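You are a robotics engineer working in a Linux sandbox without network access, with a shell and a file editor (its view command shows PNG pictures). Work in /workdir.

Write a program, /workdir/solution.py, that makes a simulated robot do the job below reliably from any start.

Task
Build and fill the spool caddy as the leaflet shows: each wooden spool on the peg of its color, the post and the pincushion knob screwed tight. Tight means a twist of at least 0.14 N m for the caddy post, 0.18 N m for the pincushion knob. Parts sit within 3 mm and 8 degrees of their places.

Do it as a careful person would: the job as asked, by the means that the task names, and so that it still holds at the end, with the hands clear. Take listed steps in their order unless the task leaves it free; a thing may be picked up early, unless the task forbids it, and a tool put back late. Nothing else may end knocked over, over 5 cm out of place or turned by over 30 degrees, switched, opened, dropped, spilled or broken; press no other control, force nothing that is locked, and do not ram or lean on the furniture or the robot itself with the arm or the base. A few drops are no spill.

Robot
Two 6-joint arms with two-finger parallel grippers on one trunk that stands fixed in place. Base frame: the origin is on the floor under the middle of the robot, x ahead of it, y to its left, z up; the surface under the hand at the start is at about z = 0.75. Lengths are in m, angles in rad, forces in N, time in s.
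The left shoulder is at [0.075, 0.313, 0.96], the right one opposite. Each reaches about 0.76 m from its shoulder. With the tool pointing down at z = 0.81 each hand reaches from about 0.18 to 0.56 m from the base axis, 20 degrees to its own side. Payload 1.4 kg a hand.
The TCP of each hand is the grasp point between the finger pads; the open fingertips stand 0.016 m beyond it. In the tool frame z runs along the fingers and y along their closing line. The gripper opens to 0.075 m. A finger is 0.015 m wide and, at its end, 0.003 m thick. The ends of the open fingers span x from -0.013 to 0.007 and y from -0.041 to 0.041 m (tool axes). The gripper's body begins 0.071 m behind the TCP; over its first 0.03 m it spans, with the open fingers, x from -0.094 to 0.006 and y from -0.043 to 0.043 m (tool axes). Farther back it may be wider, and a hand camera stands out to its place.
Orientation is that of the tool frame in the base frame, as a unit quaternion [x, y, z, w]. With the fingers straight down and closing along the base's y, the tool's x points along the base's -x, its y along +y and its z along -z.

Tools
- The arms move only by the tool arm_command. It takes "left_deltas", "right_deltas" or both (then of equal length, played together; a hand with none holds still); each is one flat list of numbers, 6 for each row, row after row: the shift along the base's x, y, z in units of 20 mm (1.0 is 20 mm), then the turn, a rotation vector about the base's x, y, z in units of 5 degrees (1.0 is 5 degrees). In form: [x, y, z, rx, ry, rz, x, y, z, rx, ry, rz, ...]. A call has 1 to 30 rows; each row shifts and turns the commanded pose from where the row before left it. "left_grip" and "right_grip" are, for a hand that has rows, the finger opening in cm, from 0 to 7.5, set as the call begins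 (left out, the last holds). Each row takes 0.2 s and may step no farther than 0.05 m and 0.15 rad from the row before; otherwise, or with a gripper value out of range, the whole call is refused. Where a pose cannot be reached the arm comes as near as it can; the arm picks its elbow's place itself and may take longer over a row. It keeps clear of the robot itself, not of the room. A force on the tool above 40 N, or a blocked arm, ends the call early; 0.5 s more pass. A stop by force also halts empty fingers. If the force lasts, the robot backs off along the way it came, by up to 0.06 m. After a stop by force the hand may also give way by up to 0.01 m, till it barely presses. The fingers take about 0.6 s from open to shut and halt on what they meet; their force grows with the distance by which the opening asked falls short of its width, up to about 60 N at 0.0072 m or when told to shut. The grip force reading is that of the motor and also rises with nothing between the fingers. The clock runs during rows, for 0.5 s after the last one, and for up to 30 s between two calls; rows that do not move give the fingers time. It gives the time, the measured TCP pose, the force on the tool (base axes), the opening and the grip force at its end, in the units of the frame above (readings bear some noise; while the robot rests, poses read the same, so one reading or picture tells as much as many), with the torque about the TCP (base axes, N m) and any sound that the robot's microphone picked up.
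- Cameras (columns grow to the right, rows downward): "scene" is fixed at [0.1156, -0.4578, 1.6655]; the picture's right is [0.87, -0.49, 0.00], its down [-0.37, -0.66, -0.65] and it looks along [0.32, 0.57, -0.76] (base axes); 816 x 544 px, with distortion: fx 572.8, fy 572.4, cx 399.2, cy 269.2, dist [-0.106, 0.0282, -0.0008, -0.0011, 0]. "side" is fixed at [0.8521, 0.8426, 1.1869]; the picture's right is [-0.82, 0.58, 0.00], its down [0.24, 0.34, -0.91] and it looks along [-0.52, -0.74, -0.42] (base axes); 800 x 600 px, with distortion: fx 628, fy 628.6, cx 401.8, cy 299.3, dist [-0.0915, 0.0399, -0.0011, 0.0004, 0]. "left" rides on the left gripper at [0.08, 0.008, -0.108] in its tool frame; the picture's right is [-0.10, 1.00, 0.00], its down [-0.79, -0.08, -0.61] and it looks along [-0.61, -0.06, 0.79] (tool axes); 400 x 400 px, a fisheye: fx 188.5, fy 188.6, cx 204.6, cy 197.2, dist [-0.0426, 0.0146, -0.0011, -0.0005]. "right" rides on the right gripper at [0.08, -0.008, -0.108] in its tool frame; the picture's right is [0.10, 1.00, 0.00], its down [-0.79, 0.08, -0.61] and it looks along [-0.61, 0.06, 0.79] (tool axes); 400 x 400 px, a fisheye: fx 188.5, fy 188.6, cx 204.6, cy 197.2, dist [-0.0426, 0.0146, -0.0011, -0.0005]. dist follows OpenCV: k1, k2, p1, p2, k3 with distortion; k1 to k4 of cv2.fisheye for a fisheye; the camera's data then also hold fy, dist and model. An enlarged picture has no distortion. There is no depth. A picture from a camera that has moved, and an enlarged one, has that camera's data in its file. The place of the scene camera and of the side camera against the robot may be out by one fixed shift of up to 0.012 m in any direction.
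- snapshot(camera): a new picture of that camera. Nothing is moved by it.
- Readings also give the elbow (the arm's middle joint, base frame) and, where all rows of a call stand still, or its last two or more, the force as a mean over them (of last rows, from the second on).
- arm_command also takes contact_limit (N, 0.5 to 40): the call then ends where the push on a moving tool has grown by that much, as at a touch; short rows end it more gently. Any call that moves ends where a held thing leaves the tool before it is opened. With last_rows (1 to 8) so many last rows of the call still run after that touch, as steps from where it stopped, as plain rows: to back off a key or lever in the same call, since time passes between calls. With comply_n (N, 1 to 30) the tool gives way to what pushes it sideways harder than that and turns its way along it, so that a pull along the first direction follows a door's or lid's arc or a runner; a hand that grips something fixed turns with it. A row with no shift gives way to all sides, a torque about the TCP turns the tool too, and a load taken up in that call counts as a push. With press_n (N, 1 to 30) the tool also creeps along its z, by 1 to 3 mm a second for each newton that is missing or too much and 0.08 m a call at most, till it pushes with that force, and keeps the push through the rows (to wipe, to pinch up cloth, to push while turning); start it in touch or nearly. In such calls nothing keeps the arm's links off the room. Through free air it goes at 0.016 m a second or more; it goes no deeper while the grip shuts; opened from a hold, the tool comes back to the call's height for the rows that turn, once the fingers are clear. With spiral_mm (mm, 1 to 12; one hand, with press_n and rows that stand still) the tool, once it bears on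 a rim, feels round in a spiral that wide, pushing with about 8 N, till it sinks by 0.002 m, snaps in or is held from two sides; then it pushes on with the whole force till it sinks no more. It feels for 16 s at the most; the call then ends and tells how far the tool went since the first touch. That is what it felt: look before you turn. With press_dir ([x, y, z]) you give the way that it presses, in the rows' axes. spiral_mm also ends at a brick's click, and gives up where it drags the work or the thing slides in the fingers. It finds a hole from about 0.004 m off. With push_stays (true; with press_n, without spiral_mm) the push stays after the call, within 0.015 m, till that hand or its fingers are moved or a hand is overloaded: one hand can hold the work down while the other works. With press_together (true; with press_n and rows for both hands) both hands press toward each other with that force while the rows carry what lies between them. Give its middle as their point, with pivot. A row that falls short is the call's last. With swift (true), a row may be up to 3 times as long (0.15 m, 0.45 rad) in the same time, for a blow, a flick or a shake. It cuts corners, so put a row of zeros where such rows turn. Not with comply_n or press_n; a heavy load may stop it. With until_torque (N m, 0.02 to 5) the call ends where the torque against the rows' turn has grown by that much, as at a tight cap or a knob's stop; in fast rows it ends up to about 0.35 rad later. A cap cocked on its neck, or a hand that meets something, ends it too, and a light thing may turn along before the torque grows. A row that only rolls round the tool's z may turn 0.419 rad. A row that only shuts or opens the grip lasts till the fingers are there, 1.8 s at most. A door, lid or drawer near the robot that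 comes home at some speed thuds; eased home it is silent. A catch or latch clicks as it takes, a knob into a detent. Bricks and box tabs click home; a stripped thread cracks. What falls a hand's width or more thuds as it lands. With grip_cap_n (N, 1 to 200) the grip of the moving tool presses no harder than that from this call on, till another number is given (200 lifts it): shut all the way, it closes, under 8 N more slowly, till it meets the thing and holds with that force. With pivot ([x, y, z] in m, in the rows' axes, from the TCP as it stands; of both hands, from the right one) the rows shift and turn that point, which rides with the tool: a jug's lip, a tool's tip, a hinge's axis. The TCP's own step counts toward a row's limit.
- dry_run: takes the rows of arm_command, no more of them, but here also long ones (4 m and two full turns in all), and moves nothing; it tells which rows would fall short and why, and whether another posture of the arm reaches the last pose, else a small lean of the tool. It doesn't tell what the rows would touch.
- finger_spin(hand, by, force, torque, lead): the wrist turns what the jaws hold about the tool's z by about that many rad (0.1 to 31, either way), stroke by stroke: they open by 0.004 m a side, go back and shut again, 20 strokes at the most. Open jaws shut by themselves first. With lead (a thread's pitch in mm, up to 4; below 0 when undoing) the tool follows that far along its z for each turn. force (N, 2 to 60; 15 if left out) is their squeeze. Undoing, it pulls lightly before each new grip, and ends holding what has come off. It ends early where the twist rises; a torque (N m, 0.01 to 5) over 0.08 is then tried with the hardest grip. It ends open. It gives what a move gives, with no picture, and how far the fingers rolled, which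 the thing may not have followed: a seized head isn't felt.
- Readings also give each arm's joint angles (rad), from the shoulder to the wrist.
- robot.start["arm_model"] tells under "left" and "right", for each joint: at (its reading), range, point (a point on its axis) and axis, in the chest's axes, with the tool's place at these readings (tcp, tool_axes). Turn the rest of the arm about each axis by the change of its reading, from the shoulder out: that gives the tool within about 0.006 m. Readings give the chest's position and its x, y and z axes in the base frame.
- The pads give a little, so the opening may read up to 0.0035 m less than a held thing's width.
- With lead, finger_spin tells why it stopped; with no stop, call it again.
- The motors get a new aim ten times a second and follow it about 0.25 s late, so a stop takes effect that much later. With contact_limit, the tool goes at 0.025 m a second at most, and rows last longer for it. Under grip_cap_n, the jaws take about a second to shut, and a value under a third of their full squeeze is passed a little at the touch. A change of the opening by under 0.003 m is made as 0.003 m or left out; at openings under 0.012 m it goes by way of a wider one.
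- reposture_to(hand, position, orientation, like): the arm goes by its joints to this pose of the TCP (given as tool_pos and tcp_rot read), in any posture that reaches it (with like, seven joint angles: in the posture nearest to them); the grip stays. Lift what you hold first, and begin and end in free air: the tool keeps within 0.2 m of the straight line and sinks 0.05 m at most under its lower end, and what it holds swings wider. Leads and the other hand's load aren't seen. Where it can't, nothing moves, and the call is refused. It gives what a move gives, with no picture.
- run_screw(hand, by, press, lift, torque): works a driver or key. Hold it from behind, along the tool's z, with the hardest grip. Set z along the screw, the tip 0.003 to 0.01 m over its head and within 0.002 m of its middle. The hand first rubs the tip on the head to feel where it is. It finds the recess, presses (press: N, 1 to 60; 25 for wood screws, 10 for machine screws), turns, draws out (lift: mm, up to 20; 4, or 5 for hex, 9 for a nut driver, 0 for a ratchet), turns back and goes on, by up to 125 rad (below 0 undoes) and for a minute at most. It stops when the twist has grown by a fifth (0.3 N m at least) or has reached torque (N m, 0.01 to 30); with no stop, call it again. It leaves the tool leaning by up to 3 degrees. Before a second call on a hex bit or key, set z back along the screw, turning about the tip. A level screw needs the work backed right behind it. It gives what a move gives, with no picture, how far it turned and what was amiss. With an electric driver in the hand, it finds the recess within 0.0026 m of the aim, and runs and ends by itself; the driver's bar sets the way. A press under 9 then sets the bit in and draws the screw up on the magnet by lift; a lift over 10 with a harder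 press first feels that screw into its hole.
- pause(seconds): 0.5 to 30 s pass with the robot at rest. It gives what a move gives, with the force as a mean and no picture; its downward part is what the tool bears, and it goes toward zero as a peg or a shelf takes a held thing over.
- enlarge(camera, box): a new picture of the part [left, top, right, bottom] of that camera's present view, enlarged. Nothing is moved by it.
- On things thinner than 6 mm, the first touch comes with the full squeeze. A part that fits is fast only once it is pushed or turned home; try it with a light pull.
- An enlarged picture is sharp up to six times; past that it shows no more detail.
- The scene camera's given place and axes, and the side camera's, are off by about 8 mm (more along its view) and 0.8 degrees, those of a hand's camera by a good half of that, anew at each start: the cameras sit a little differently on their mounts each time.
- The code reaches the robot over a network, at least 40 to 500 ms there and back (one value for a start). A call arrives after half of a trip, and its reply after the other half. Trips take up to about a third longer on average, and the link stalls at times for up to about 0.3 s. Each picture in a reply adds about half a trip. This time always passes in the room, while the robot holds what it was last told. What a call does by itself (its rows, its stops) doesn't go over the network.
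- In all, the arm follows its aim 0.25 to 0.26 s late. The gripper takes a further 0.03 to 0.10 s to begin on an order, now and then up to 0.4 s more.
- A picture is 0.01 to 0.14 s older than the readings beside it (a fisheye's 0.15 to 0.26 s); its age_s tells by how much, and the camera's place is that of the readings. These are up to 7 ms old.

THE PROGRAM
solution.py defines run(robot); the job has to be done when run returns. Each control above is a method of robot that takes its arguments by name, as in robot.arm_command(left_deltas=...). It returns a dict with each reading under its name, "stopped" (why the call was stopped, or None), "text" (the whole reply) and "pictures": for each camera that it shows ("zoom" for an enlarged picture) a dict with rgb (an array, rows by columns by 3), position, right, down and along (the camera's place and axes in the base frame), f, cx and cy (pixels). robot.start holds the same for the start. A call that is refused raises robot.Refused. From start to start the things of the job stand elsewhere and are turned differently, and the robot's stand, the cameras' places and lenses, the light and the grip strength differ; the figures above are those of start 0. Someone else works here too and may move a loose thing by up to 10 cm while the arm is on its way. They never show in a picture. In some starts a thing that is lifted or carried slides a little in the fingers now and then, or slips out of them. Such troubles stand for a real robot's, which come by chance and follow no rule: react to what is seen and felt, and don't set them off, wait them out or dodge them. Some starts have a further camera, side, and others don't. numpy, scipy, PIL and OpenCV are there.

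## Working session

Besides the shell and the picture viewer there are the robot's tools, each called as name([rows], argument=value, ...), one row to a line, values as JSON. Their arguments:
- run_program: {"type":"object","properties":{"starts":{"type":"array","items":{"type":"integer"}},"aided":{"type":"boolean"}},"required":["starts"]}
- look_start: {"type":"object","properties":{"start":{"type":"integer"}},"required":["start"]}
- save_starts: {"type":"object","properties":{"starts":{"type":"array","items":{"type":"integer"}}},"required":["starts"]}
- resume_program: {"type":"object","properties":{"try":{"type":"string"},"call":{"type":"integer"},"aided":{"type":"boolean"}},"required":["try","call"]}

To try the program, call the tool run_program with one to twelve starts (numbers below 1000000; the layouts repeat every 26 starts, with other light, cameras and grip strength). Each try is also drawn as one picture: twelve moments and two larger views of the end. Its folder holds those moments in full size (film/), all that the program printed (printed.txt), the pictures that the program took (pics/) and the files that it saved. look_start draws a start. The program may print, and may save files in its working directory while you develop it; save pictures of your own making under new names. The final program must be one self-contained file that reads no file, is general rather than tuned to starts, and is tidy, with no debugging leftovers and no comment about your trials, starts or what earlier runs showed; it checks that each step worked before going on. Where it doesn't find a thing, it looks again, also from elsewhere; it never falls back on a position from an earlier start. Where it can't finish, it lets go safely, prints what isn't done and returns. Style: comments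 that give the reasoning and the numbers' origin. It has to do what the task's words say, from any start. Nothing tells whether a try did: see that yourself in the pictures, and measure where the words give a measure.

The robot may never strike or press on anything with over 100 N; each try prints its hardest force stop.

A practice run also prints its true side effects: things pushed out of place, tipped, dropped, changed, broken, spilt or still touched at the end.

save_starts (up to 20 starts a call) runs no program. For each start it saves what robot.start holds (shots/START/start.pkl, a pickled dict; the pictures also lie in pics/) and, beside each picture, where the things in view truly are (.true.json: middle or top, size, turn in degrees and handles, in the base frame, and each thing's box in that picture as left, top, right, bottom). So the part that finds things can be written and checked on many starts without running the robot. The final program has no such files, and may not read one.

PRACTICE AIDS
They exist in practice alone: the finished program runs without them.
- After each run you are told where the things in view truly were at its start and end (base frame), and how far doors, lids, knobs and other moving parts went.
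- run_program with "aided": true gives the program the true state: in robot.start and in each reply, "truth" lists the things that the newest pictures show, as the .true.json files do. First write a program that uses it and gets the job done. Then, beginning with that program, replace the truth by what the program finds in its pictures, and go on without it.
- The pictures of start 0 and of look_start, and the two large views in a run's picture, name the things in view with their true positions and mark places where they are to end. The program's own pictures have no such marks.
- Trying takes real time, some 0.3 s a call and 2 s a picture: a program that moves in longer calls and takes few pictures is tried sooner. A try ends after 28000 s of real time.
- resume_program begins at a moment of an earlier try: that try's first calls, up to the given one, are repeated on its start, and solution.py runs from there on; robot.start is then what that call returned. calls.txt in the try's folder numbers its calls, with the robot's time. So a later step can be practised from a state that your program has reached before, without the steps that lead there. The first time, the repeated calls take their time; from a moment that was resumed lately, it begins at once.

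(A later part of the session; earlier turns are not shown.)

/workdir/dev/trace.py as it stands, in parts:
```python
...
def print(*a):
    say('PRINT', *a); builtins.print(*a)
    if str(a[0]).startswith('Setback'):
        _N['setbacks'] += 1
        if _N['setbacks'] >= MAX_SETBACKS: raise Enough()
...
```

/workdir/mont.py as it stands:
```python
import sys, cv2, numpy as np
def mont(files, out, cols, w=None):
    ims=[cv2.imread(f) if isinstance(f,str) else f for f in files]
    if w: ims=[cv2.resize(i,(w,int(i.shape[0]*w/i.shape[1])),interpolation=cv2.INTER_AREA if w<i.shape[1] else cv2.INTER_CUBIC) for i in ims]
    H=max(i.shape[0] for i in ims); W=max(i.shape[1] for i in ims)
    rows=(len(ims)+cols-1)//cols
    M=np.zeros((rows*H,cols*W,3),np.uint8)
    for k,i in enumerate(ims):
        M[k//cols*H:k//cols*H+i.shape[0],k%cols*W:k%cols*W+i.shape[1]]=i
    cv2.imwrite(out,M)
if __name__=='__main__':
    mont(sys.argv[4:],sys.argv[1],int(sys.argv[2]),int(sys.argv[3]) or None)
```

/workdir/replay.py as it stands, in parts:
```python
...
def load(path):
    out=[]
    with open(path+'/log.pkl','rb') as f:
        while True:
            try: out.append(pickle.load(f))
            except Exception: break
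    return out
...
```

```bash
cd /workdir && cat src/30_vision.py src/35_finding.py
```

```text
# ---------------------------------------------------------------------------------------------
# Measuring in pictures: a shape's edges are projected and pulled onto the edges in the picture.
# ---------------------------------------------------------------------------------------------

# Colours as log(red / green) and log(green / blue), which light and shade hardly change. Each finish
# lies near a line from its glossy or pale look to its full one: (one end, other end, scatter).
TINTS = {'white': ((-0.02, 0.0), (0.06, 0.12), 0.05), 'board': ((0.13, 0.17), (0.2, 0.31), 0.04),
         'beech': ((0.2, 0.33), (0.32, 0.53), 0.06), 'walnut': ((0.2, 0.1), (0.43, 0.36), 0.05),
         'red': ((0.85, 0.02), (1.15, 0.04), 0.12), 'cushion': ((0.55, 0.01), (1.0, -0.03), 0.08),
         'pink': ((0.42, -0.13), (0.53, 0.0), 0.07), 'orange': ((0.55, 0.54), (0.68, 0.85), 0.1),
         'yellow': ((0.18, 0.95), (0.27, 1.4), 0.13), 'brass': ((0.2, 0.62), (0.33, 0.95), 0.09),
         'green': ((-0.65, 0.52), (-0.45, 0.45), 0.13), 'blue': ((-0.4, -0.6), (-0.2, -0.4), 0.12),
         'purple': ((0.32, -0.58), (0.37, -0.4), 0.11)}


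class View:
    """An enlarged (undistorted) picture and the pose T of the camera that took it."""

    def __init__(self, picture, T):
        self.rgb, self.f, self.T = picture['rgb'], picture['f'], T
        self.centre = np.array([picture['cx'], picture['cy']])
        self.size = np.array(self.rgb.shape[1::-1])
        self.smooth = cv2.GaussianBlur(self.rgb.astype(np.float32), (0, 0), 0.7)
        self.covered = np.zeros(self.rgb.shape[:2], np.float32)     # 1 where something is in the way
        self.maps = {}

    @cached_property
    def tint(self):
        return -np.diff(np.log(self.smooth + 12), axis=2)       # the 12 keeps grain in the dark from counting

    def likeness(self, finish):
        """For each pixel, from 0 to 1, how well its colour fits this finish."""
        if finish not in self.maps:
            pale, full, scatter = (np.float32(value) for value in TINTS[finish])
            along = np.clip((self.tint - pale) @ (full - pale) / ((full - pale) @ (full - pale)), 0, 1)
            self.maps[finish] = np.exp(-0.5 * (length(self.tint - pale - along[..., None] * (full - pale)) / scatter) ** 2)
        return self.maps[finish]

    def blurred(self, sigma):
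        if sigma not in self.maps:
            self.maps[sigma] = cv2.GaussianBlur(self.smooth, (0, 0), sigma)
        return self.maps[sigma]

    @property
    def eye(self):
        return self.T[:3, 3]

    def project(self, points):
        local = (points - self.eye) @ self.T[:3, :3]
        return self.f * local[..., :2] / np.maximum(local[..., 2:], 0.01) + self.centre

    def scale(self, point):
        """Pixels to the metre at this point."""
        return self.f / max((point - self.eye) @ self.T[:3, 2], 0.01)

    def rays(self, pixels):
        return np.concatenate([(pixels - self.centre) / self.f, np.ones_like(pixels[..., :1])], -1) @ self.T[:3, :3].T

    def on_level(self, pixels, z):
        rays = self.rays(pixels)
        return self.eye + rays * (z - self.eye[2]) / np.minimum(rays[..., 2:], -1e-3)

    def shows(self, pixels):
        inside = ((pixels > 3) & (pixels < self.size - 4)).all(-1)
        return inside & (sample(self.covered, pixels) < 0.5)

    def cover(self, points, margin=2):
        """Marks the convex hull of these points as out of sight."""
        hull = cv2.convexHull(np.clip(self.project(points), -5000, 5000).astype(np.int32))
        cv2.fillConvexPoly(self.covered, hull, 1.0)
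        cv2.polylines(self.covered, [hull], True, 1.0, 2 * margin + 1)


def sample(image, pixels):
    """Bilinear samples of a picture at any array of (column, row)."""
    flat = pixels.reshape(-1, 2).astype(np.float32)
    rows = np.zeros((len(flat) // 1024 + 1, 1024, 2), np.float32)     # remap takes no long rows
    rows.reshape(-1, 2)[:len(flat)] = flat
    values = cv2.remap(image, rows, None, cv2.INTER_LINEAR, borderMode=cv2.BORDER_REPLICATE)
    return values.reshape((-1,) + image.shape[2:])[:len(flat)].reshape(pixels.shape[:-1] + image.shape[2:])


def in_front(eye, points, others):
    """Which points are hidden from eye by one of the (shape, pose) in others."""
    hidden = np.zeros(len(points), bool)
    reach = length(points - eye)
    rays = (points - eye) / reach[:, None]
    for shape, T in others:
        near = ~hidden & (length(np.cross(rays, shape.middle(T) - eye)) < shape.span)
        if near.any():
            hidden[near] = shape.cast((eye - T[:3, 3]) @ T[:3, :3], rays[near] @ T[:3, :3])[0] < reach[near] - 0.6 * MM
    return hidden


def visible_edges(view, shape, T, others=(), spacing=6):
    """Edge points about spacing pixels apart: places, pixels, normals in the picture, weights."""
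    eye = (view.eye - T[:3, 3]) @ T[:3, :3]
    points, tangents, weights = shape.edges(eye, spacing * length(eye) / view.f)
    points, tangents = carry(T, points), tangents @ T[:3, :3].T
    pixels = view.project(points)
    along = unit(view.project(points + 1e-4 * tangents) - pixels)
    seen = view.shows(pixels)
    seen[seen] = ~in_front(view.eye, points[seen], others)
    return points[seen], pixels[seen], (along[:, ::-1] * [-1, 1])[seen], weights[seen]


def edge_offsets(view, pixels, normals, reach):
    """How far along each normal the nearest clear edge lies (pixels), and how clear it is (0 to 1)."""
    steps = np.arange(-reach - 1, reach + 1.01, 0.5)
    across = pixels[:, None] + steps[:, None] * normals[:, None]
    along = (normals[:, ::-1] * [-1, 1])[:, None]
    profile = sum(sample(view.smooth, across + k * along) for k in (-1.5, 0, 1.5)) / 3
    slope = length(profile[:, 2:] - profile[:, :-2])
    before, peak, after, steps = slope[:, :-2], slope[:, 1:-1], slope[:, 2:], steps[2:-2]
    appeal = ((peak >= after) & (peak > before)) * np.minimum(peak, 25) * np.exp(-0.5 * (steps / (0.6 * reach)) ** 2)
    best = np.arange(len(pixels)), appeal.argmax(1)
    before, peak, after = before[best], peak[best], after[best]
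    fine = 0.25 * np.clip((before - after) / np.minimum(before - 2 * peak + after, -1e-6), -1, 1)
    # Grain makes slopes of up to 3 grey levels a pixel; from 15 on an edge is beyond doubt.
    return steps[best[1]] + fine, np.clip((peak - 3) / 12, 0, 1) * (appeal[best] > 0)


def doubt(position, angle):
    """The information matrix of a pose known to about so many m and rad (one figure or three each)."""
    return np.diag(np.r_[np.broadcast_to(position, 3), np.broadcast_to(angle, 3)] ** -2.0)


class Fit:
    """The pose T of one rigid thing that best explains its edges in one or more views.

    sights is a list of (view, shape); prior is what is known about the guess beforehand.
    support is the share of the edges in sight that were found, seen is their number.
    """

    def __init__(self, sights, guess, prior, others=(), reaches=(10, 6, 4, 2.5, 2)):
        self.T, self.information, self.support, self.seen = guess, prior, 0.0, 0.0
        for reach in reaches:
            rows = [self.measure(view, shape, others, reach) for view, shape in sights]
            change, offsets, weights, clear = (np.concatenate(column) for column in zip(*rows))
            self.seen = weights.sum()
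            if self.seen < 3:
                return
            back, step = between(self.T, guess), np.zeros(6)
            for k in range(6):
                # Wrong edges lose their say as the tolerance shrinks. Neighbouring points err
                # together, so each counts as if it were good to one pixel only.
                tolerance = max(0.35, 0.15 * reach, 0.5 * reach * 0.6 ** k)
                say = weights * clear / (1 + ((offsets - change @ step) / tolerance) ** 2)
                self.information = change.T @ (change * say[:, None]) + prior
                step = np.linalg.solve(self.information, change.T @ (say * offsets) + prior @ back)
            self.T = nudged(self.T, step)
        self.support = (weights * clear * (np.abs(offsets - change @ step) < 0.8)).sum() / self.seen

    def measure(self, view, shape, others, reach):
        points, pixels, normals, weights = visible_edges(view, shape, self.T, others)
        offsets, clear = edge_offsets(view, pixels, normals, reach)
        local = (points - view.eye) @ view.T[:3, :3]
        by_shift = np.c_[normals, -(normals * local[:, :2]).sum(1) / local[:, 2]] * view.f / local[:, 2:] @ view.T[:3, :3].T
        return np.c_[by_shift, np.cross(points - self.T[:3, 3], by_shift)], offsets, weights, clear


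def colour_spots(view, shape, T, others=()):
    """Pixels spread over what shows of a shape, listed by the finish that should be seen there."""
    outline = view.project(carry(T, shape.rims))
    pixels = np.stack(grid(*np.linspace(outline.min(0), outline.max(0), 18)[1:-1].T), -1)
    rays = view.rays(pixels)
    depth, face = shape.cast((view.eye - T[:3, 3]) @ T[:3, :3], rays @ T[:3, :3])
    seen = (face >= 0) & view.shows(pixels)
    seen[seen] = ~in_front(view.eye, view.eye + rays[seen] * depth[seen, None], others)
    finish = np.where(seen, shape.finish[face], '')
    return {name: pixels[finish == name] for name in TINTS if name in finish}


def slide(view, shape, T, radius, others=(), stride=None):
    """T moved across the line of sight by up to radius (m), to where edges and colours agree best.

    Also gives that agreement, from 0 to 1. stride is the search's step in pixels.
    """
    scale = view.scale(T[:3, 3])
    stride = stride or max(1.5, round(radius * scale / 7) / 2)
    _, pixels, normals, weights = visible_edges(view, shape, T, others, spacing=max(6, 2 * stride))
    if not len(pixels):
        return T, 0.0
    count = int(radius * scale / stride) + 1
    moves = np.stack(grid(*[stride * np.arange(-count, count + 1)] * 2), -1)
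    moves = moves[length(moves) <= stride * count][:, None]
    blurred = view.blurred(0.8 * stride)
    rise = length(sample(blurred, pixels + moves + stride * normals) - sample(blurred, pixels + moves - stride * normals))
    agreement = np.sqrt(np.minimum(rise / 60, 1)) @ weights / weights.sum()
    spots = colour_spots(view, shape, T, others) if isinstance(shape, Shape) else None
    if spots:
        likeness = np.hstack([sample(view.likeness(finish), at + moves) for finish, at in spots.items()])
        agreement = 0.65 * agreement + 0.35 * likeness.mean(1)
    best = moves[agreement.argmax(), 0]
    return pose(T[:3, :3], T[:3, 3] + view.T[:3, :2] @ best / scale), agreement.max()


# ---------------------------------------------------------------------------------------------
# Finding things in pictures without knowing where they are.
# ---------------------------------------------------------------------------------------------

SURE = 0.2      # a fit that has this much more support than its kind needs is beyond doubt
HAND_SHADE = 0.35       # the share of a part's edges that the hand's shadow can blot out
LEVEL = doubt((0.01, 0.01, 0.002), (0.005, 0.005, 0.05))      # what is known of a thing that stands on the table


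def level_map(view, image, centre, count, cell, z):
    """A picture laid flat on the level z, count cells each way from centre: places, values, in sight."""
    steps = np.arange(-count, count + 1) * cell
    places = np.stack(np.meshgrid(centre[0] + steps, centre[1] + steps, [z], indexing='ij'), -1)[:, :, 0]
    pixels = view.project(places)
    shown = view.shows(pixels)
    return places, sample(image, pixels) * shown, shown


def ring_of_colours(view, near, radius, z):
    """The base's rough pose within radius of near, by the ring of colours on the level z, or None."""
    cell, rim = 4 * MM, 17      # the ring's radius is 17 cells
    count, discs = int(radius / cell), {}
    for colour in PEG_COLOURS[:-1]:
        places, patch, _ = level_map(view, view.likeness(colour), near, count + rim, cell, z)
        # A disc is a round patch with none of its colour around it.
        discs[colour] = cv2.GaussianBlur(patch, (0, 0), 2.0) - cv2.GaussianBlur(patch, (0, 0), 6.0)
    most, T = 0.5, None
    for yaw in np.arange(0, 360, 6) * DEG:
        votes = 0
        for colour, disc in discs.items():
            i, j = rim + np.round(turn(2, yaw)[:2, :2] @ PEGS[colour] * MM / cell).astype(int)
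            votes = votes + np.minimum(disc[i:i + 2 * count + 1, j:j + 2 * count + 1], 0.3)
        i, j = np.unravel_index(votes.argmax(), votes.shape)
        if votes[i, j] > most:
            most, T = votes[i, j], shift(*places[i + rim, j + rim, :2], TABLE) @ turn(2, yaw)
    return T


def find_base(view, near, radius):
    """The fit of the empty base within radius of near, or None. The camera's pose may be degrees off."""
    T = ring_of_colours(view, near, radius, TABLE + 0.02)
    if T is None:
        return None
    # The middles of the discs bring the tilt near enough for the edges to take over.
    seen = []
    for colour in PEG_COLOURS[:-1]:
        peg = np.r_[PEGS[colour] * MM, 0.02]
        places, patch, _ = level_map(view, view.likeness(colour), carry(T, peg[None])[0], 12, 2 * MM, TABLE + 0.02)
        if (patch > 0.2).sum() > 100:       # half a disc
            seen.append((peg, view.project(places[patch > 0.2].mean(0))))
    if len(seen) >= 3:
        pegs, middles = map(np.array, zip(*seen))
        scatter = 1.5 * MM * view.scale(T[:3, 3])

        def misfit(step):
            return np.r_[(view.project(carry(nudged(T, step), pegs)) - middles).ravel() / scatter, step / np.repeat([0.02, 0.07], 3)]
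        T = nudged(T, least_squares(misfit, np.zeros(6), loss='soft_l1', x_scale=0.01).x)
    fit = Fit([(view, BASE)], T, doubt(0.02, 0.1), reaches=(10, 8, 6, 4, 3, 2, 2))
    return fit if fit.support > 0.4 else None


def find_leaflet(views, base):
    """The pose of the leaflet's foot. It stands behind the base and is paler than what is around it."""
    yaw, behind, aside = grid(heading_of(base[:3, 3]) + np.arange(-90, 91, 3) * DEG, np.arange(0.08, 0.22, 0.01), np.arange(-0.12, 0.121, 0.01))
    poses = shift(*base[:3, 3]) @ turn(2, yaw) @ shift(behind, aside)
    points, tangents, _ = LEAFLET.edges(None, 0.03)
    outward = np.cross(SHEET[:3, 2], tangents)
    paler = 0
    for view in views:
        inside, outside = (view.project(carry(poses, points + side * 0.01 * outward)) for side in (-1, 1))
        pale = view.blurred(1.0).min(2)
        paler = paler + (np.clip(sample(pale, inside) - sample(pale, outside), -30, 30) * view.shows(inside) * view.shows(outside)).mean(1)
    fit = Fit([(view, LEAFLET) for view in views], poses[paler.argmax()], LEVEL, reaches=(8, 6, 4, 3, 2))
    return on_table(fit.T) if fit.support > 0.3 else None


def find_boards(views, base):
    """The boards around the base, as (pose, half side): squares of their wood's colour."""
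    cell, count = 4 * MM, 140
    maps = [level_map(view, view.likeness('board'), base[:3, 3], count, cell, TABLE + BOARD_HEIGHT) for view in views]
    places, wood = maps[0][0], np.float32(sum(m[1] for m in maps) / np.maximum(sum(m[2] for m in maps), 1))
    halves, yaws = grid(BOARD_HALVES, np.arange(0, 90, 3) * DEG)
    offsets = np.stack(np.mgrid[-40:41, -40:41], -1) * cell
    squares = [np.abs(offsets @ turn(2, yaw)[:2, :2]).max(2) / half for half, yaw in zip(halves, yaws)]
    fill = np.array([cv2.filter2D(wood, -1, (s < 1) / (s < 1).sum() - (abs(s - 1.1) < 0.1) / (abs(s - 1.1) < 0.1).sum()) for s in squares])
    fill[:, (places[..., 0] < 0.25) | (np.abs(places[..., 1]) > 0.62)] = 0      # beyond the table, wood is furniture
    boards = []
    while fill.max() > 0.2:
        k, i, j = np.unravel_index(fill.argmax(), fill.shape)
        guess = shift(*places[i, j, :2], TABLE) @ turn(2, yaws[k])
        fits = [(Fit([(view, Outline(SQUARE * half + BOARD_HEIGHT * UP)) for view in views], guess, LEVEL, reaches=(8, 5, 3, 2)), half)
                for half in BOARD_HALVES]
        fit, half = max(fits, key=lambda trial: trial[0].support)
        boards.append((on_table(fit.T), half))
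        fill[:, length(places - places[i, j]) < 1.8 * half] = 0
    return boards


def sightings(view, kind, centre, radius):
    """Where within radius of centre a part of this kind may be: patches of its colour, as (clearness, place)."""
    likeness = view.likeness(kind.colour)
    if kind.colour == 'white':
        # The table is of the same tint, but darker.
        pale = view.rgb.min(2)
        around = cv2.medianBlur(pale, 2 * min(int(0.04 * view.scale(centre)), 60) + 1)
        likeness = likeness * np.float32(np.clip((pale / (around + 1.0) - 1.08) / 0.12, 0, 1))
    cell = 1.5 * MM
    places, likeness, _ = level_map(view, likeness, centre, int(radius / cell), cell, centre[2] + 0.018)
    size = 0.6 * kind.shape.radius / cell
    patches = cv2.GaussianBlur(likeness, (0, 0), size) - 0.7 * cv2.GaussianBlur(likeness, (0, 0), 2.5 * size)
    found = []
    while len(found) < 3 and patches.max() > 0.05:
        found.append((patches.max(), places.reshape(-1, 3)[patches.argmax()]))
        patches[length(places - found[-1][1]) < 2 * kind.shape.span] = 0
    return found


def coloured(view, shape, T, finishes, others=()):
    """Whether these finishes show where the shape at T should have them."""
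    spots = colour_spots(view, shape, T, others)
    likeness = np.hstack([[]] + [sample(view.likeness(finish), spots[finish]) for finish in finishes if finish in spots])
    return len(likeness) > 5 and likeness.mean() > 0.3


def refit(view, kind, T, radius, others=(), shade=0.0):
    """The fit of a part that is known to within radius, or None. shade is the share of its edges that may be too dark."""
    T, _ = slide(view, kind.shape, T, radius, others)
    fit = Fit([(view, kind.shape)], T, doubt(0.006, 0.1), others)
    return fit if fit.support > (1 - shade) * kind.support and fit.seen > 15 and coloured(view, kind.shape, fit.T, [kind.colour], others) else None


def best_fit(*fits):
    return max(filter(None, fits), key=lambda fit: fit.support, default=None)


def recognise(view, kind, near, radius, others=()):
    """The fit of a part that stands, lies or leans with its middle within radius of near, or None."""
    shape = kind.shape

    def tried(middle, heading, tilt, radius):
        T, agreement = slide(view, shape, shape.placed(middle, heading, tilt), radius, others, stride=4)
        return agreement, shape.middle(T), heading, tilt

    def best(trials):
        return max(trials, key=lambda trial: trial[0])

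    # Headings are so fine that a part's ends are at most 4 mm from where they are tried.
    step = min(8 * MM / shape.span, 30 * DEG)
    headings = np.arange(0, np.pi / 2, step) if kind is TIER_KIND else [0.0]
    fit = refit(view, kind, shape.placed(*best(tried(near, heading, 0, radius) for heading in headings)[1:]), 2 * MM, others)
    if fit and fit.support > kind.support + SURE or kind is TIER_KIND:
        return fit
    fits = [fit]
    for tilt in (30, 60, 90) if kind.either_end else (90,) if kind is POST_KIND else (45, 85, 125):
        # Opposite leanings look much alike, so both halves of the compass are followed up.
        for half in (0, np.pi):
            trial = best(tried(near, half + heading, tilt * DEG, radius) for heading in np.arange(0, np.pi, step))
            for size in step * np.array([0.5, 0.4, 0.2]):
                trial = best(tried(trial[1], trial[2] + i * size, trial[3] + j * size, 3 * MM) for i, j in zip(*grid((0, -1, 1), (0, -1, 1))))
            fits.append(refit(view, kind, shape.placed(*trial[1:]), 2 * MM, others))
    return best_fit(*fits)


def refit_held(view, kind, T, tool, others=()):
    """The fit of a held part, or None. It may have slid in the fingers, or swung about the line between them."""
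    fits = [refit(view, kind, T, 5 * MM, others, HAND_SHADE)]
    if not fits[0] or fits[0].support < kind.support + 0.15:
        swung = tool @ PAD @ turn(1, np.arange(-90, 91, 7.5) * DEG) @ inverse(tool @ PAD) @ T
        T, _ = max((slide(view, kind.shape, T, 0.012, others, stride=3) for T in swung), key=lambda trial: trial[1])
        fits.append(refit(view, kind, T, 2 * MM, others, HAND_SHADE))
    return best_fit(*fits)


def register(view, shape, T, radius, others=()):
    """Corrects the view's pose so that it shows the shape at T. Gives that correction, or None if it is not there."""
    before = view.T
    view.T = T @ inverse(slide(view, shape, T, radius, others)[0]) @ view.T
    fit = Fit([(view, shape)], T, doubt(0.005, (0.012, 0.012, 0.03)), others)
    view.T = T @ inverse(fit.T) @ view.T
    return view.T @ inverse(before) if fit.support > 0.35 and fit.seen > 50 else None
```

```bash
cd /workdir && cat dev/log.py dev/trace.py dev/opt.py; cat sy; cat rp.py; cat pics.py; ls runs/027_start0 | head -30
```

```text
import pickle, time, traceback, io, sys, builtins
np.set_printoptions(precision=2, suppress=True, linewidth=220)
class Logged:
    """Wraps the robot: records every call for offline replay."""
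    def __init__(s, robot):
        s.r = robot; s.start = robot.start; s.Refused = robot.Refused; s.f = open('log.pkl', 'wb'); s.n = 0; s.truth = {}
        s.clock = robot.start['clock']; s.put('start', {}, robot.start)
    def put(s, name, k, r):
        r = dict(r); r['pictures'] = {c: {**p, 'rgb': cv2.imencode('.png', p['rgb'])[1]} for c, p in r.get('pictures', {}).items()}
        pickle.dump((name, k, r), s.f); s.f.flush(); s.clock = r.get('clock', s.clock); s.n += 1
        for t in r.get('truth', []): s.truth[t['name'] + (str(t['centre']) if 'bobbin' in t['name'] else '')] = t
    def __getattr__(s, name):
        def f(**k):
            try: r = getattr(s.r, name)(**k)
            except s.Refused as e:
                pickle.dump((name, k, {'refused': str(e)}), s.f); s.f.flush(); raise
            s.put(name, k, r); return r
        return f
_OUT, _REPLAY = [], []
def say(*a):
    line = ' '.join(('%.2f' % x if isinstance(x, float) else str(x)) for x in a)
    if _OUT: _OUT[0].write('[%d %.0f] ' % (_OUT[1].n, _OUT[1].clock) + line + '\n'); _OUT[0].flush()
    else: builtins.print('[%d]' % _REPLAY[0].n if _REPLAY else '', line)
def logged(main):
    def run(robot):
        if type(robot).__name__ == 'Replay': _REPLAY[:] = [robot]; return main(robot)
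        r = Logged(robot); _OUT[:] = [open('say.txt', 'w'), r]; t = time.time()
        try: main(r)
        except Exception: say(traceback.format_exc()); print(traceback.format_exc()[-700:])
        say('real time', time.time() - t)
    return run
def draw(view, items, k=2):
    im = cv2.resize(view.rgb[..., ::-1], None, fx=k, fy=k, interpolation=cv2.INTER_CUBIC)
    for shape, T in items:
        for u in visible_edges(view, shape, T, [i for i in items if i[1] is not T and hasattr(i[0], 'cast')], 5)[1]:
            cv2.circle(im, tuple(np.round(((u + 0.5) * k - 0.5) * 16).astype(int).tolist()), 14, (255, 255, 0), -1, cv2.LINE_AA, 4)
    return im


_KINDS = {k.name: k for k in [BASE_KIND, POST_KIND, TIER_KIND, KNOB_KIND, BOBBIN_KIND, THIMBLE_KIND, *SPOOL_KINDS.values()]}
class _P(pickle.Pickler):
    def persistent_id(s, o):
        if o is s.robot: return 'robot'
        if isinstance(o, Kind): return 'k:' + o.name
        if isinstance(o, np.ndarray) and o.dtype == np.uint8 and o.ndim == 3: return 'z:%d,%d,%d' % o.shape
        if isinstance(o, (type, Shape, type(say))):
            for k, v in globals().items():
                if v is o and k[0] != '_': return 'g:' + k
class _U(pickle.Unpickler):
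    def persistent_load(s, k):
        return s.robot if k == 'robot' else _KINDS[k[2:]] if k[0] == 'k' else np.zeros(eval(k[2:]), np.uint8) if k[0] == 'z' else globals()[k[2:]]
def save_state(robot, name, state):
    if not _OUT: return
    with open('state_%s.pkl' % name, 'wb') as f:
        p = _P(f); p.robot = robot; p.dump(state)
    say('STATE', name, 'after call', robot.n - 1)
def load_state(robot, path):
    u = _U(open(path, 'rb')); u.robot = robot; return u.load()
MAX_SETBACKS, RESUME, ONLY_SURVEY, MAX_CLOCK = 12, None, False, 3000
_U6 = np.repeat([1000, 1 / DEG], 3)
_N = {'setbacks': 0}
class Enough(BaseException): pass
def print(*a):
    say('PRINT', *a); builtins.print(*a)
    if str(a[0]).startswith('Setback'):
        _N['setbacks'] += 1
        if _N['setbacks'] >= MAX_SETBACKS: raise Enough()
def check_clock():
    if _OUT and _OUT[1].clock > MAX_CLOCK: raise Enough()
def after(cls, name):
    def deco(f):
        old = getattr(cls, name) if cls else globals()[name]
        def new(*a, **k):
            t = time.process_time(); r = old(*a, **k); _N['cpu'] = time.process_time() - t; f(r, *a, **k); check_clock(); return r
        setattr(cls, name, new) if cls else globals().__setitem__(name, new)
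    return deco
def short(part): return part.kind.name.replace(' spool', '').split()[-1]
def where(part): return 'none' if part.T is None else '%s t%.0f' % ((part.middle * 1000).round().astype(int), tilt_of(part.T) / DEG)
def vs_truth(look, part):
    truth = look.rig.robot.truth
    if 'caddy base' not in truth or part.T is None: return ''
    word = {'upper tier': 'tier', 'caddy post': 'post'}.get(part.kind.name, part.kind.name.split()[0])
    cands = [t for t in truth.values() if word in t['name'].split()]
    if not cands: return '?'
    b = truth['caddy base']; B = shift(*b['centre'][:2], TABLE) @ turn(2, b['yaw'] * DEG)
    p = carry(shift(*(B - look.world.base.T)[:3, 3]), part.middle[None])[0]
    t = min(cands, key=lambda t: length(p - t['centre']))
    return 'err %s t%d' % (((p - t['centre']) * 1000).round().astype(int), t['tilt'])
@after(Lookout, 'overview')
def _(r, s):
    w = s.world; rel = inverse(w.base.T) @ w.leaflet
    say('overview base', w.base.T[:2, 3] * 1000, yaw_of(w.base.T) / DEG, 'true', [s.rig.robot.truth.get('caddy base', {}).get(k) for k in ('centre', 'yaw')], 'leaflet', w.leaflet[:2, 3] * 1000, yaw_of(w.leaflet) / DEG,
        'boards', [(b[:2, 3] * 1000).round().tolist() + [round(yaw_of(b) / DEG), h] for b, h in w.boards], 'true', [(t['centre'][:2], t['yaw']) for t in s.rig.robot.truth.values() if 'board' in t['name']])
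@after(None, 'calibrate')
def _(r, arms, sightings, base):
    for arm, own in zip(arms, sightings):
        e = np.array([between(arm.true(q) @ arm.camera @ seen, r) * _U6 for q, seen, w in own])
        say('calib', arm.name, len(own), 'rms', np.sqrt((e ** 2).mean(0)), 'offset', arm.offset * 1000)
@after(Lookout, 'search')
def _(r, s, names=None, thorough=False):
    say('search', names, thorough, 'cpu', _N['cpu'], '; '.join('%s %s' % (short(p), vs_truth(s, p) or where(p)) for p in s.world.parts if not p.seat))
@after(Lookout, 'confirm')
def _(r, s, part, names):
    if not r: say('  GONE', short(part), where(part))
@after(Planner, 'next_step')
def _(r, s, part, limit):
    if not r: return say('plan', short(part), where(part), 'NONE')
    t = r.grasp.tool
    say('plan', short(part), where(part), r.grasp.arm.name, 'cost', float(r.cost), 'spin %.0f' % (r.spin / DEG) if r.spin else 'seat' if r.seat else 'stage %s t%.0f' % (r.goal[:2, 3], tilt_of(r.goal) / DEG),
        'pitch %.0f open %.0f' % (np.arctan2(-t[2, 0], -t[2, 2]) / DEG, r.grasp.opening * 1000), 'q', r.grasp.arm.solve(t), 'cpu', _N['cpu'])
@after(Planner, 'adjusted')
def _(r, s, part, grasp, before):
    say('  hover', 'gone' if part.T is None else (part.middle - part.kind.shape.middle(before)) * 1000, where(part), 'ok' if r else 'REPLAN')
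@after(Job, 'descend')
def _(r, s, arm, tool): say('  down err', between(tool, arm.tool)[:3] * 1000, 'F', arm.force)
@after(Lookout, 'in_hand')
def _(r, s, arm, part, held): say('  held', (r - held)[:3, 3] * 1000, 'swing %.1f' % (length((r - held)[:3, 2]) / DEG), 'open %.1f/%.1f' % (arm.opening * 1000, arm.grip * 1000), 'sup', _N.get('sup'))
@after(None, 'refit_held')
def _(r, *a): _N['sup'] = r and float(r.support)
@after(None, 'register')
def _(r, *a): _N['reg'] = _N.get('reg', '') + ('+' if r is not None else '-')
@after(Lookout, 'gauge')
def _(r, s, arm, part, seat, held=None):
    reg = _N.pop('reg', '')
    if r[0] is None: return say('  gauge NONE', reg)
    m = -misplacement(part, r[0], seat.pose) * _U6; R = turn(2, -heading_of(-arm.tool[:3, 0] + arm.tool[:3, 2]))[:3, :3]
    say('  gauge' if held is not None else '  inspect', R @ m[:3], 'lean', R @ m[3:], reg, 'sup', _N['sup'] if held is not None else '', 'dheld', (r[1] - held)[:3, 3] * 1000 if held is not None else '')
@after(Rig, 'jog')
def _(r, s, arm, change, rows=1):
    _N.setdefault('jogs', []).append((''.join(str(j + 1) for j in np.nonzero(change)[0]), arm.tool.copy()))
@after(Rig, 'wiggle')
def _(r, s, arm, point, force):
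    _N['jogs'][-1] = ('W', arm.tool.copy())
@after(Job, 'let_go')
def _(r, s, grasp):
    if _N.pop('jogs', None): say('  wiggled down')
@after(Job, 'enter')
def _(r, s, grasp, tip):
    sl = grasp.arm.slant(grasp.foot); out = []
    for name, tool in _N.pop('jogs', []):
        off = (tool @ grasp.held)[:3, 3] - tip; out.append('%s:%.1f@%.0f' % (name, length((off - off[2] * sl)[:2]) * 1000, off[2] * 1000))
    say('  enter', 'OK' if r else 'BLOCKED', ' '.join(out))
@after(Job, 'stroke')
def _(r, s, grasp, angle, press=0.0):
    tr = s.rig.robot.truth
    say('  stroke %.0f' % (angle / DEG), press, 'caddy %.1f' % (r / DEG), 'off', (s.world.base.T - grasp.tool @ PAD)[:2, 3] * 1000, [tr[k]['yaw'] for k in ('caddy base', 'caddy post', 'upper caddy tier', 'pincushion knob') if k in tr])
@after(Job, 'persist')
def _(r, s, task, *a, **k):
    if r and a and isinstance(a[0], Thing): save_state(s.rig.robot, str(s.world.parts.index(a[0])), s)
    if r and task.__name__ == 'new' or task.__name__ == 'survey':
        save_state(s.rig.robot, 'survey', s)
        if ONLY_SURVEY: raise Enough()
@logged
def run(robot):
    try:
        if robot.start['clock'] > 1:
            job = load_state(robot, RESUME); Lookout.survey = lambda s: None
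        else: job = Job(robot)
        _N['job'] = job
        job.run()
    except Enough: say('ENOUGH')
MAX_SETBACKS, MAX_CLOCK = 9, 2800
_init = Rig.__init__
def _rig_init(s, robot):
    _init(s, robot)
    if int(round(robot.start['left_tool_pos'][0] * 1e4)) % 2 and 'side' in s.fixed:
        del s.fixed['side']; s.cameras.remove('side'); say('NO SIDE CAMERA')
Rig.__init__ = _rig_init
#!/bin/bash
# sy run start from to : compact log between two call numbers
grep -v "overview\|calib\|STATE" runs/$1_start$2/say.txt | sed 's/  */ /g; s/\[ /[/g; s/ \]/]/g; s/ cpu [0-9.]*//; s/ dheld.*//' | awk -v a=$3 -v b=$4 '{n=substr($1,2)+0; if(n>=a&&n<=b)print}' | cut -c1-${5:-130}
# offline replay of a run with its own solution.py (or the present one): from rp import *; S,R=start('018_start4')
import sys,glob,types,builtins,numpy as np,cv2
from replay import *
from mont import mont
def start(run,own=True,until=None):
    path='runs/'+run
    S=types.ModuleType('S'); sys.modules['S']=S
    exec(compile(open(path+'/solution.py' if own else 'solution.py').read(),'solution.py','exec'),S.__dict__)
    return S,Replay(path,until)
def go(S,R,quiet=True):
    if quiet: S.say=lambda *a:None
    try: S.run(R)
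    except Ended as e: print(e)
    return S._N.get('job')
# montage of logged pictures: pics.py run call call ...
import sys,cv2,numpy as np
from replay import *
from mont import mont
import glob
L=load('runs/'+sys.argv[1]); ims=[]
for a in sys.argv[2:]:
    for n in (range(int(a.split('-')[0]),int(a.split('-')[1])+1) if '-' in a else [int(a)]):
        if n<len(L) and L[n][0]=='enlarge':
            im=np.ascontiguousarray(unpack(L[n][2])['pictures']['zoom']['rgb'][...,::-1]); cv2.putText(im,'%d %s'%(n,L[n][1]['camera']),(3,22),0,0.8,(0,255,255),2); ims.append(im)
mont(ims,'v/pics.png',min(len(ims),4),min(400,1400//min(len(ims),4)))
calls.txt
film
film.png
log.pkl
pics
printed.txt
say.txt
solution.py
state_0.pkl
state_1.pkl
state_2.pkl
state_3.pkl
state_4.pkl
state_5.pkl
state_survey.pkl
```

```bash
cd /workdir && ./sy 027 0 385 470 170 | head -90
```

```text
[386 520] inspect [-0.08 -0.55 -0.29] lean [-0.01 -0.06 0.] +++ sup
[386 520] plan purple [475 441 765] t90 left cost 1.27 seat pitch -25 open 44 q [0.58 1.12 -0.51 1.1 -0.39 -0.98]
[390 530] hover [-1.3 1.14 -0.03] [473 442 765] t90 ok
[391 533] down err [-0.9 -0.37 -0.05] F [-4.1 -1.5 2.8]
[394 536] held [0.71 -0.5 0.28] swing 1.6 open 29.0/20.2 sup 0.93
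[397 546] held [-0.01 0.26 -0.19] swing 0.7 open 29.0/20.2 sup 0.81
[398 546] PRINT Setback: the caddy base is not where it was.
[402 549] held [0.02 0.01 -0.03] swing 0.0 open 29.0/20.2 sup 0.83
[404 559] down err [0.14 -0.24 0.92] F [2.3 1.1 4.2]
[417 568] plan purple [480 280 779] t0 left cost 0.57 seat pitch 25 open 44 q [-0.04 0.51 0.4 0.15 -0.08 0.17]
[419 580] hover [-2.26 0.1 0.] [478 280 779] t0 ok
[420 583] down err [1.5 0.89 2.19] F [1.5 0.5 3.7]
[423 586] held [-0.96 -0.33 0.81] swing 0.5 open 28.1/20.2 sup 0.89
[425 593] held [0. 0.01 -0.06] swing 0.0 open 28.1/20.2 sup 0.80
[427 593] gauge [-3.57 2.56 39.89] lean [-0.1 0.71 0.] -++ sup 0.79
[430 596] gauge [-4.52 1.59 29.77] lean [0.31 1.69 0.] ++ sup 0.81
[433 598] gauge [0.98 0.4 37.09] lean [0.39 0.42 0.] ++ sup 0.81
[437 605] PRINT Setback: the left arm was stopped: stopped in row 4 (left hand): the force on the tool passed its limit at 40 N (the readings are from after the stop); th
[440 608] PRINT Setback: the left arm was stopped: stopped in row 5 (left hand): the force on the tool passed its limit at 40 N (the readings are from after the stop); th
[443 612] PRINT Setback: the left arm was stopped: stopped in row 3 (left hand): the force on the tool passed its limit at 40 N (the readings are from after the stop); th
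[446 616] PRINT Setback: the left arm was stopped: stopped in row 4 (left hand): the force on the tool passed its limit at 40 N (the readings are from after the stop); th
[449 620] PRINT Setback: the left arm was stopped: stopped in row 5 (left hand): the force on the tool passed its limit at 40 N (the readings are from after the stop); th
[452 624] PRINT Setback: the left arm was stopped: stopped in row 5 (left hand): the force on the tool passed its limit at 40 N (the readings are from after the stop); th
[455 627] PRINT Setback: the left arm was stopped: stopped in row 4 (left hand): the force on the tool passed its limit at 40 N (the readings are from after the stop); th
[458 631] PRINT Setback: the left arm was stopped: stopped in row 5 (left hand): the force on the tool passed its limit at 40 N (the readings are from after the stop); th
[458 631] ENOUGH
[458 631] real time 1073.54
```

```bash
cd /workdir && python3 pics.py 027_start0 397 398 426 427 428 429 430 431 432 433 434 && python3 - <<'E'
from replay import *
import numpy as np
np.set_printoptions(precision=4,suppress=True,linewidth=200)
L=load('runs/027_start0')
for n in range(424,444):
    name,k,r=L[n]
    if name=='enlarge': print(n,name,k['camera']); continue
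    print(n,name,len(k.get('left_deltas',[]))//6,r.get('left_tool_pos'),r.get('left_force'),r.get('left_opening'),r.get('left_joint angles'),(r.get('stopped') or '')[:300])
E
```

```text
424 enlarge left
425 enlarge left
426 enlarge side
427 arm_command 7 [0.5743, 0.0215, 0.8498] [-11.7, 7.9, -0.7] 0.0281 [0.494, 1.129, 0.0, 0.642, 0.881, 1.552, -0.045] 
428 enlarge left
429 enlarge side
430 arm_command 8 [0.5784, 0.0178, 0.8576] [0.5, 0.5, 2.1] 0.0281 [0.497, 1.134, 0.0, 0.607, 0.888, 1.553, -0.044] 
431 enlarge left
432 enlarge side
433 arm_command 4 [0.5804, 0.0174, 0.853] [-9.8, 5.6, -2.9] 0.0281 [0.496, 1.18, 0.0, 0.534, 0.925, 1.552, -0.037] 
434 arm_command 4 [0.5777, 0.0192, 0.8541] [8.2, -4.0, 1.0] 0.0281 [0.494, 1.19, 0.0, 0.504, 0.96, 1.552, -0.037] 
435 arm_command 4 [0.5762, 0.0203, 0.8299] [-3.9, 1.4, -1.9] 0.0281 [0.494, 1.26, 0.0, 0.454, 0.979, 1.548, -0.037] stopped in row 4 (left hand): the force on the tool passed its limit at 40 N (the readings are from after the stop); the commanded pose is now the measured one
436 reposture_to 0 [0.5652, 0.0253, 0.8106] [8.6, -3.9, 1.0] 0.0281 [0.494, 1.269, 0.0, 0.497, 0.984, 1.545, -0.037] 
437 arm_command 3 [0.5715, 0.0234, 0.8199] [-8.2, 3.7, 0.7] 0.0281 [0.49, 1.258, 0.0, 0.489, 0.97, 1.543, -0.033] 
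438 arm_command 5 [0.5693, 0.0245, 0.8216] [-8.0, 4.1, -1.7] 0.0281 [0.49, 1.272, 0.0, 0.45, 1.007, 1.543, -0.033] stopped in row 5 (left hand): the force on the tool passed its limit at 40 N (the readings are from after the stop); the commanded pose is now the measured one
439 reposture_to 0 [0.5609, 0.0275, 0.8098] [9.5, -5.1, 4.0] 0.0281 [0.492, 1.276, 0.0, 0.483, 1.012, 1.541, -0.033] 
440 arm_command 3 [0.5686, 0.0228, 0.8309] [-12.7, 5.5, -2.4] 0.0279 [0.489, 1.255, 0.0, 0.452, 1.016, 1.531, -0.026] 
441 arm_command 5 [0.5588, 0.0259, 0.8152] [-3.8, 1.7, 0.4] 0.0279 [0.492, 1.281, 0.0, 0.45, 1.044, 1.527, -0.026] stopped in row 3 (left hand): the force on the tool passed its limit at 40 N (the readings are from after the stop); the commanded pose is now the measured one
442 reposture_to 0 [0.5512, 0.0288, 0.8069] [8.3, -4.8, 4.1] 0.0279 [0.492, 1.269, 0.0, 0.503, 1.037, 1.525, -0.026] 
443 arm_command 3 [0.5561, 0.0266, 0.8238] [-14.0, 6.1, -3.7] 0.0279 [0.489, 1.237, 0.0, 0.506, 1.03, 1.517, -0.026] 
```

View /workdir/v/pics.png

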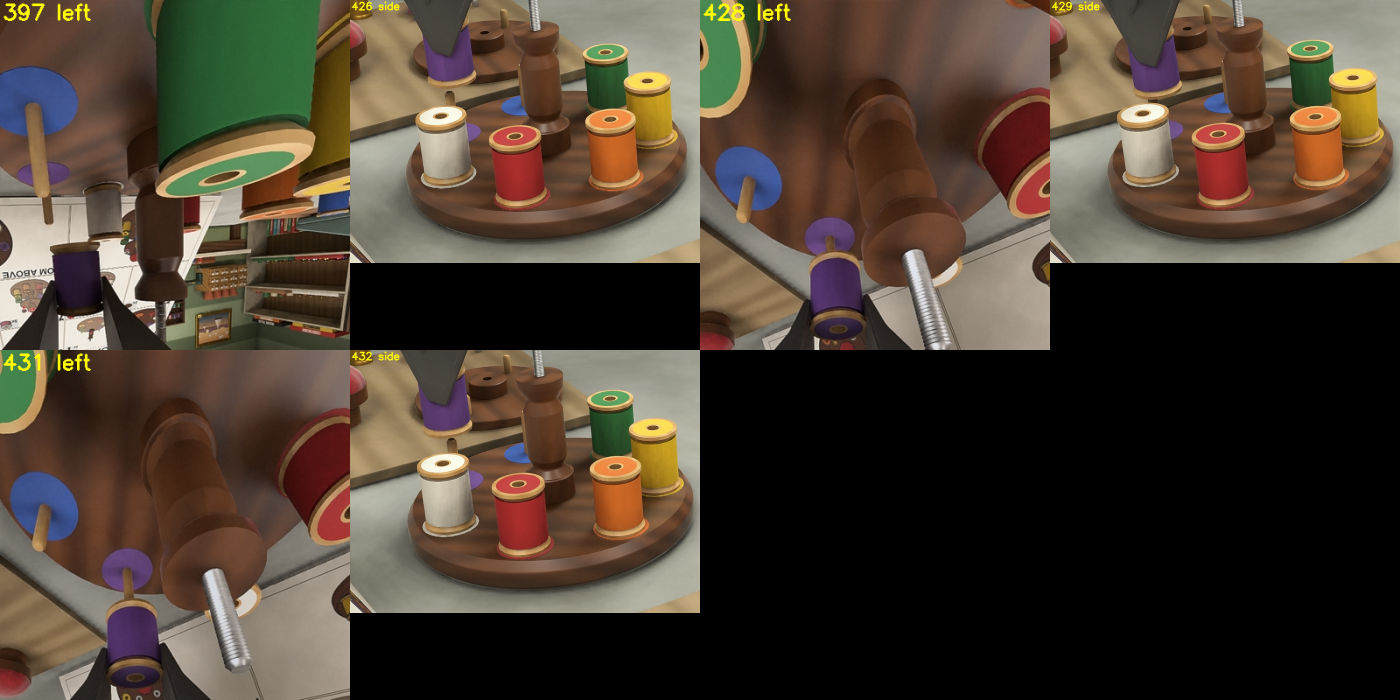

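```bash
cd /workdir && python3 - <<'E'
from replay import *
import numpy as np
np.set_printoptions(precision=3,suppress=True,linewidth=200)
L=load('runs/027_start0')
for n in (427,430,433,434,435,436,437,438):
    name,k,r=L[n]
    print(n,name); 
    if 'left_deltas' in k: print(np.array(k['left_deltas']).reshape(-1,6)*[20,20,20,5,5,5])
    else: print(k)
    if n in(435,436): print(r['text'][:900])
E
ls runs/027_start0/film; cat t30.py
```

```text
427 arm_command
[[  6.4     7.3    19.6    -1.553   0.04   -2.452]
 [ -0.     -0.      0.      0.      0.      0.   ]
 [ -3.5    -8.1   -14.5     0.98   -0.143   1.364]
 [ -0.1    -1.1    -5.9     0.327   0.017   0.453]
 [ -0.1    -1.2    -5.8     0.327   0.006   0.447]
 [ -0.      0.      0.     -0.      0.     -0.   ]
 [ -0.      0.      0.     -0.      0.     -0.   ]]
430 arm_command
[[  4.2     4.1    29.9    -1.495  -1.346  -1.123]
 [  4.2     4.1    29.9    -1.495  -1.346  -1.123]
 [ -0.1    -0.1     0.     -0.     -0.006   0.   ]
 [ -7.3    -6.1   -47.7     2.464   2.842   1.387]
 [ -0.     -1.2    -5.8     0.332   0.017   0.453]
 [ -0.1    -1.1    -5.9     0.327   0.006   0.447]
 [ -0.     -0.      0.     -0.      0.     -0.   ]
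 [ -0.     -0.      0.     -0.      0.     -0.   ]]
433 arm_command
[[ 4.8   -0.7    6.5   -0.745 -0.304  0.51 ]
 [ 0.     0.     0.     0.    -0.    -0.   ]
 [ 0.     0.     0.     0.    -0.    -0.   ]
 [-0.1    0.7   10.7   -0.04  -0.751 -0.573]]
434 arm_command
[[ -0.      0.9    11.7    -0.149  -0.212  -0.155]
 [ -0.      0.      0.      0.     -0.      0.   ]
 [ -0.      0.      0.      0.     -0.      0.   ]
 [  0.5    -0.3   -10.7     0.321   0.59    0.   ]]
435 arm_command
[[  0.3     0.2   -12.4     0.533   1.255   0.017]
 [  0.      0.      0.     -0.      0.      0.   ]
 [  0.      0.      0.     -0.      0.      0.   ]
 [ -0.1     0.1    10.9    -0.327  -0.602   0.   ]]
clock: 604.1
left_tool_pos: [0.5762, 0.0203, 0.8299]
left_tcp_rot: [0.258, 0.94, -0.061, 0.214]
left_force: [-3.9, 1.4, -1.9]
left_moment: [0.06, 0.1, -0.01]
left_opening: 0.0281
left_finger_force: 48.4
left_joint angles: [0.494, 1.26, 0.0, 0.454, 0.979, 1.548, -0.037]
left_elbow: [0.2989, 0.171, 1.0408]
right_tool_pos: [0.2712, -0.4016, 1.0397]
right_tcp_rot: [-0.216, 0.945, 0.057, 0.24]
right_force: [-0.2, 1.2, -0.1]
right_moment: [-0.04, 0.03, -0.02]
right_opening: 0.0751
right_finger_force: 0.0
right_joint angles: [-0.602, -0.271, 0.0, 1.826, 1.328, 1.14, -0.995]
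right_elbow: [0.0179, -0.271, 1.2141]
left joints allow a turn about the tool's z of: [1.92, -2.094]
chest position: [0.0, 0.0002, 0.96]
chest axes: [[1.0, 0.0, 0.0], [0.0, 1.0, 0.0], [0.0, 0.0, 1.0]]
stops so far: 1, the hardest at 40 N
stopped in row 4 (left hand): the force on the tool passed its limit at 40 N (the readin
436 reposture_to
{'hand': 'left', 'position': [0.5552334363347009, 0.03156193543808992, 0.8029228640016941], 'orientation': [0.26018404173298953, 0.950284313490215, -0.04948297685752408, 0.1637541540335213]}
clock: 604.9
left_tool_pos: [0.5652, 0.0253, 0.8106]
left_tcp_rot: [0.26, 0.946, -0.056, 0.186]
left_force: [8.6, -3.9, 1.0]
left_moment: [-0.03, -0.1, 0.0]
left_opening: 0.0281
left_finger_force: 48.1
left_joint angles: [0.494, 1.269, 0.0, 0.497, 0.984, 1.545, -0.037]
left_elbow: [0.3001, 0.1711, 1.038]
right_tool_pos: [0.2712, -0.4016, 1.0397]
right_tcp_rot: [-0.216, 0.945, 0.057, 0.24]
right_force: [-0.5, 0.3, -0.1]
right_moment: [-0.05, 0.01, -0.03]
right_opening: 0.0751
right_finger_force: 0.0
right_joint angles: [-0.602, -0.271, 0.0, 1.826, 1.328, 1.14, -0.995]
right_elbow: [0.0179, -0.271, 1.2141]
chest position: [-0.0001, 0.0002, 0.96]
chest axes: [[1.0, 0.0, 0.0001], [0.0, 1.0, 0.0], [-0.0001, 0.0, 1.0]]
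stops so far: 1, the hardest at 40 N
437 arm_command
[[ 9.5   -2.7    0.1   -1.69  -1.066  0.819]
 [ 0.     0.    -0.    -0.     0.     0.   ]
 [ 0.     0.    -0.    -0.     0.     0.   ]]
438 arm_command
[[-0.     0.2   11.6    0.006  0.011  0.   ]
 [-0.8    0.5   11.3    0.011  0.017  0.   ]
 [ 3.5   -1.7   43.9   -1.581 -3.008  0.   ]
 [ 0.     0.    -0.     0.     0.     0.   ]
 [ 0.     0.    -0.     0.     0.     0.   ]]
00_0s.png
01_30s.png
02_62s.png
03_98s.png
04_121s.png
05_155s.png
06_197s.png
07_254s.png
08_319s.png
09_426s.png
10_530s.png
11_631s.png
# command (as summed from rows) minus reading, in joints, around releases
from replay import *
import numpy as np,sys
from lib import *
np.set_printoptions(precision=1,suppress=True,linewidth=200)
L=load('runs/'+sys.argv[1]); a=sys.argv[2]; lo,hi=int(sys.argv[3]),int(sys.argv[4]); m=np.array([0.06,0.3*(1 if a=='left' else -1),0.96])
told=None
for n,(name,k,r) in enumerate(L[:hi]):
    if 'refused' in r: continue
    if name=='reposture_to' and k['hand']==a: told=pose(Rotation.from_quat(k['orientation']).as_matrix(),k['position'])
    if name=='arm_command' and a+'_deltas' in k:
        for row in np.array(k[a+'_deltas']).reshape(-1,6): told=nudged(told,np.round(row*np.repeat([0.02,5*DEG],3),4))
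        if n>=lo:
            T=pose(Rotation.from_quat(r[a+'_tcp_rot']).as_matrix(),r[a+'_tool_pos']); q=joints_for(T,m); dq=joints_for(told,m)-q-lead(q,0)
            J=between(links(q,m)[-1],links(q+1e-4*np.eye(6),m)[-1])/1e-4
            tau=J@np.r_[r[a+'_force'],r[a+'_moment']]
            print(n,len(k[a+'_deltas'])//6,k.get(a+'_grip',''),'cmd-read',dq*1e3,'from force',-tau/STIFFNESS*1e3,'diff',(dq+tau/STIFFNESS)*1e3,'!!' if 'out of reach' in r['text'] else '')
```

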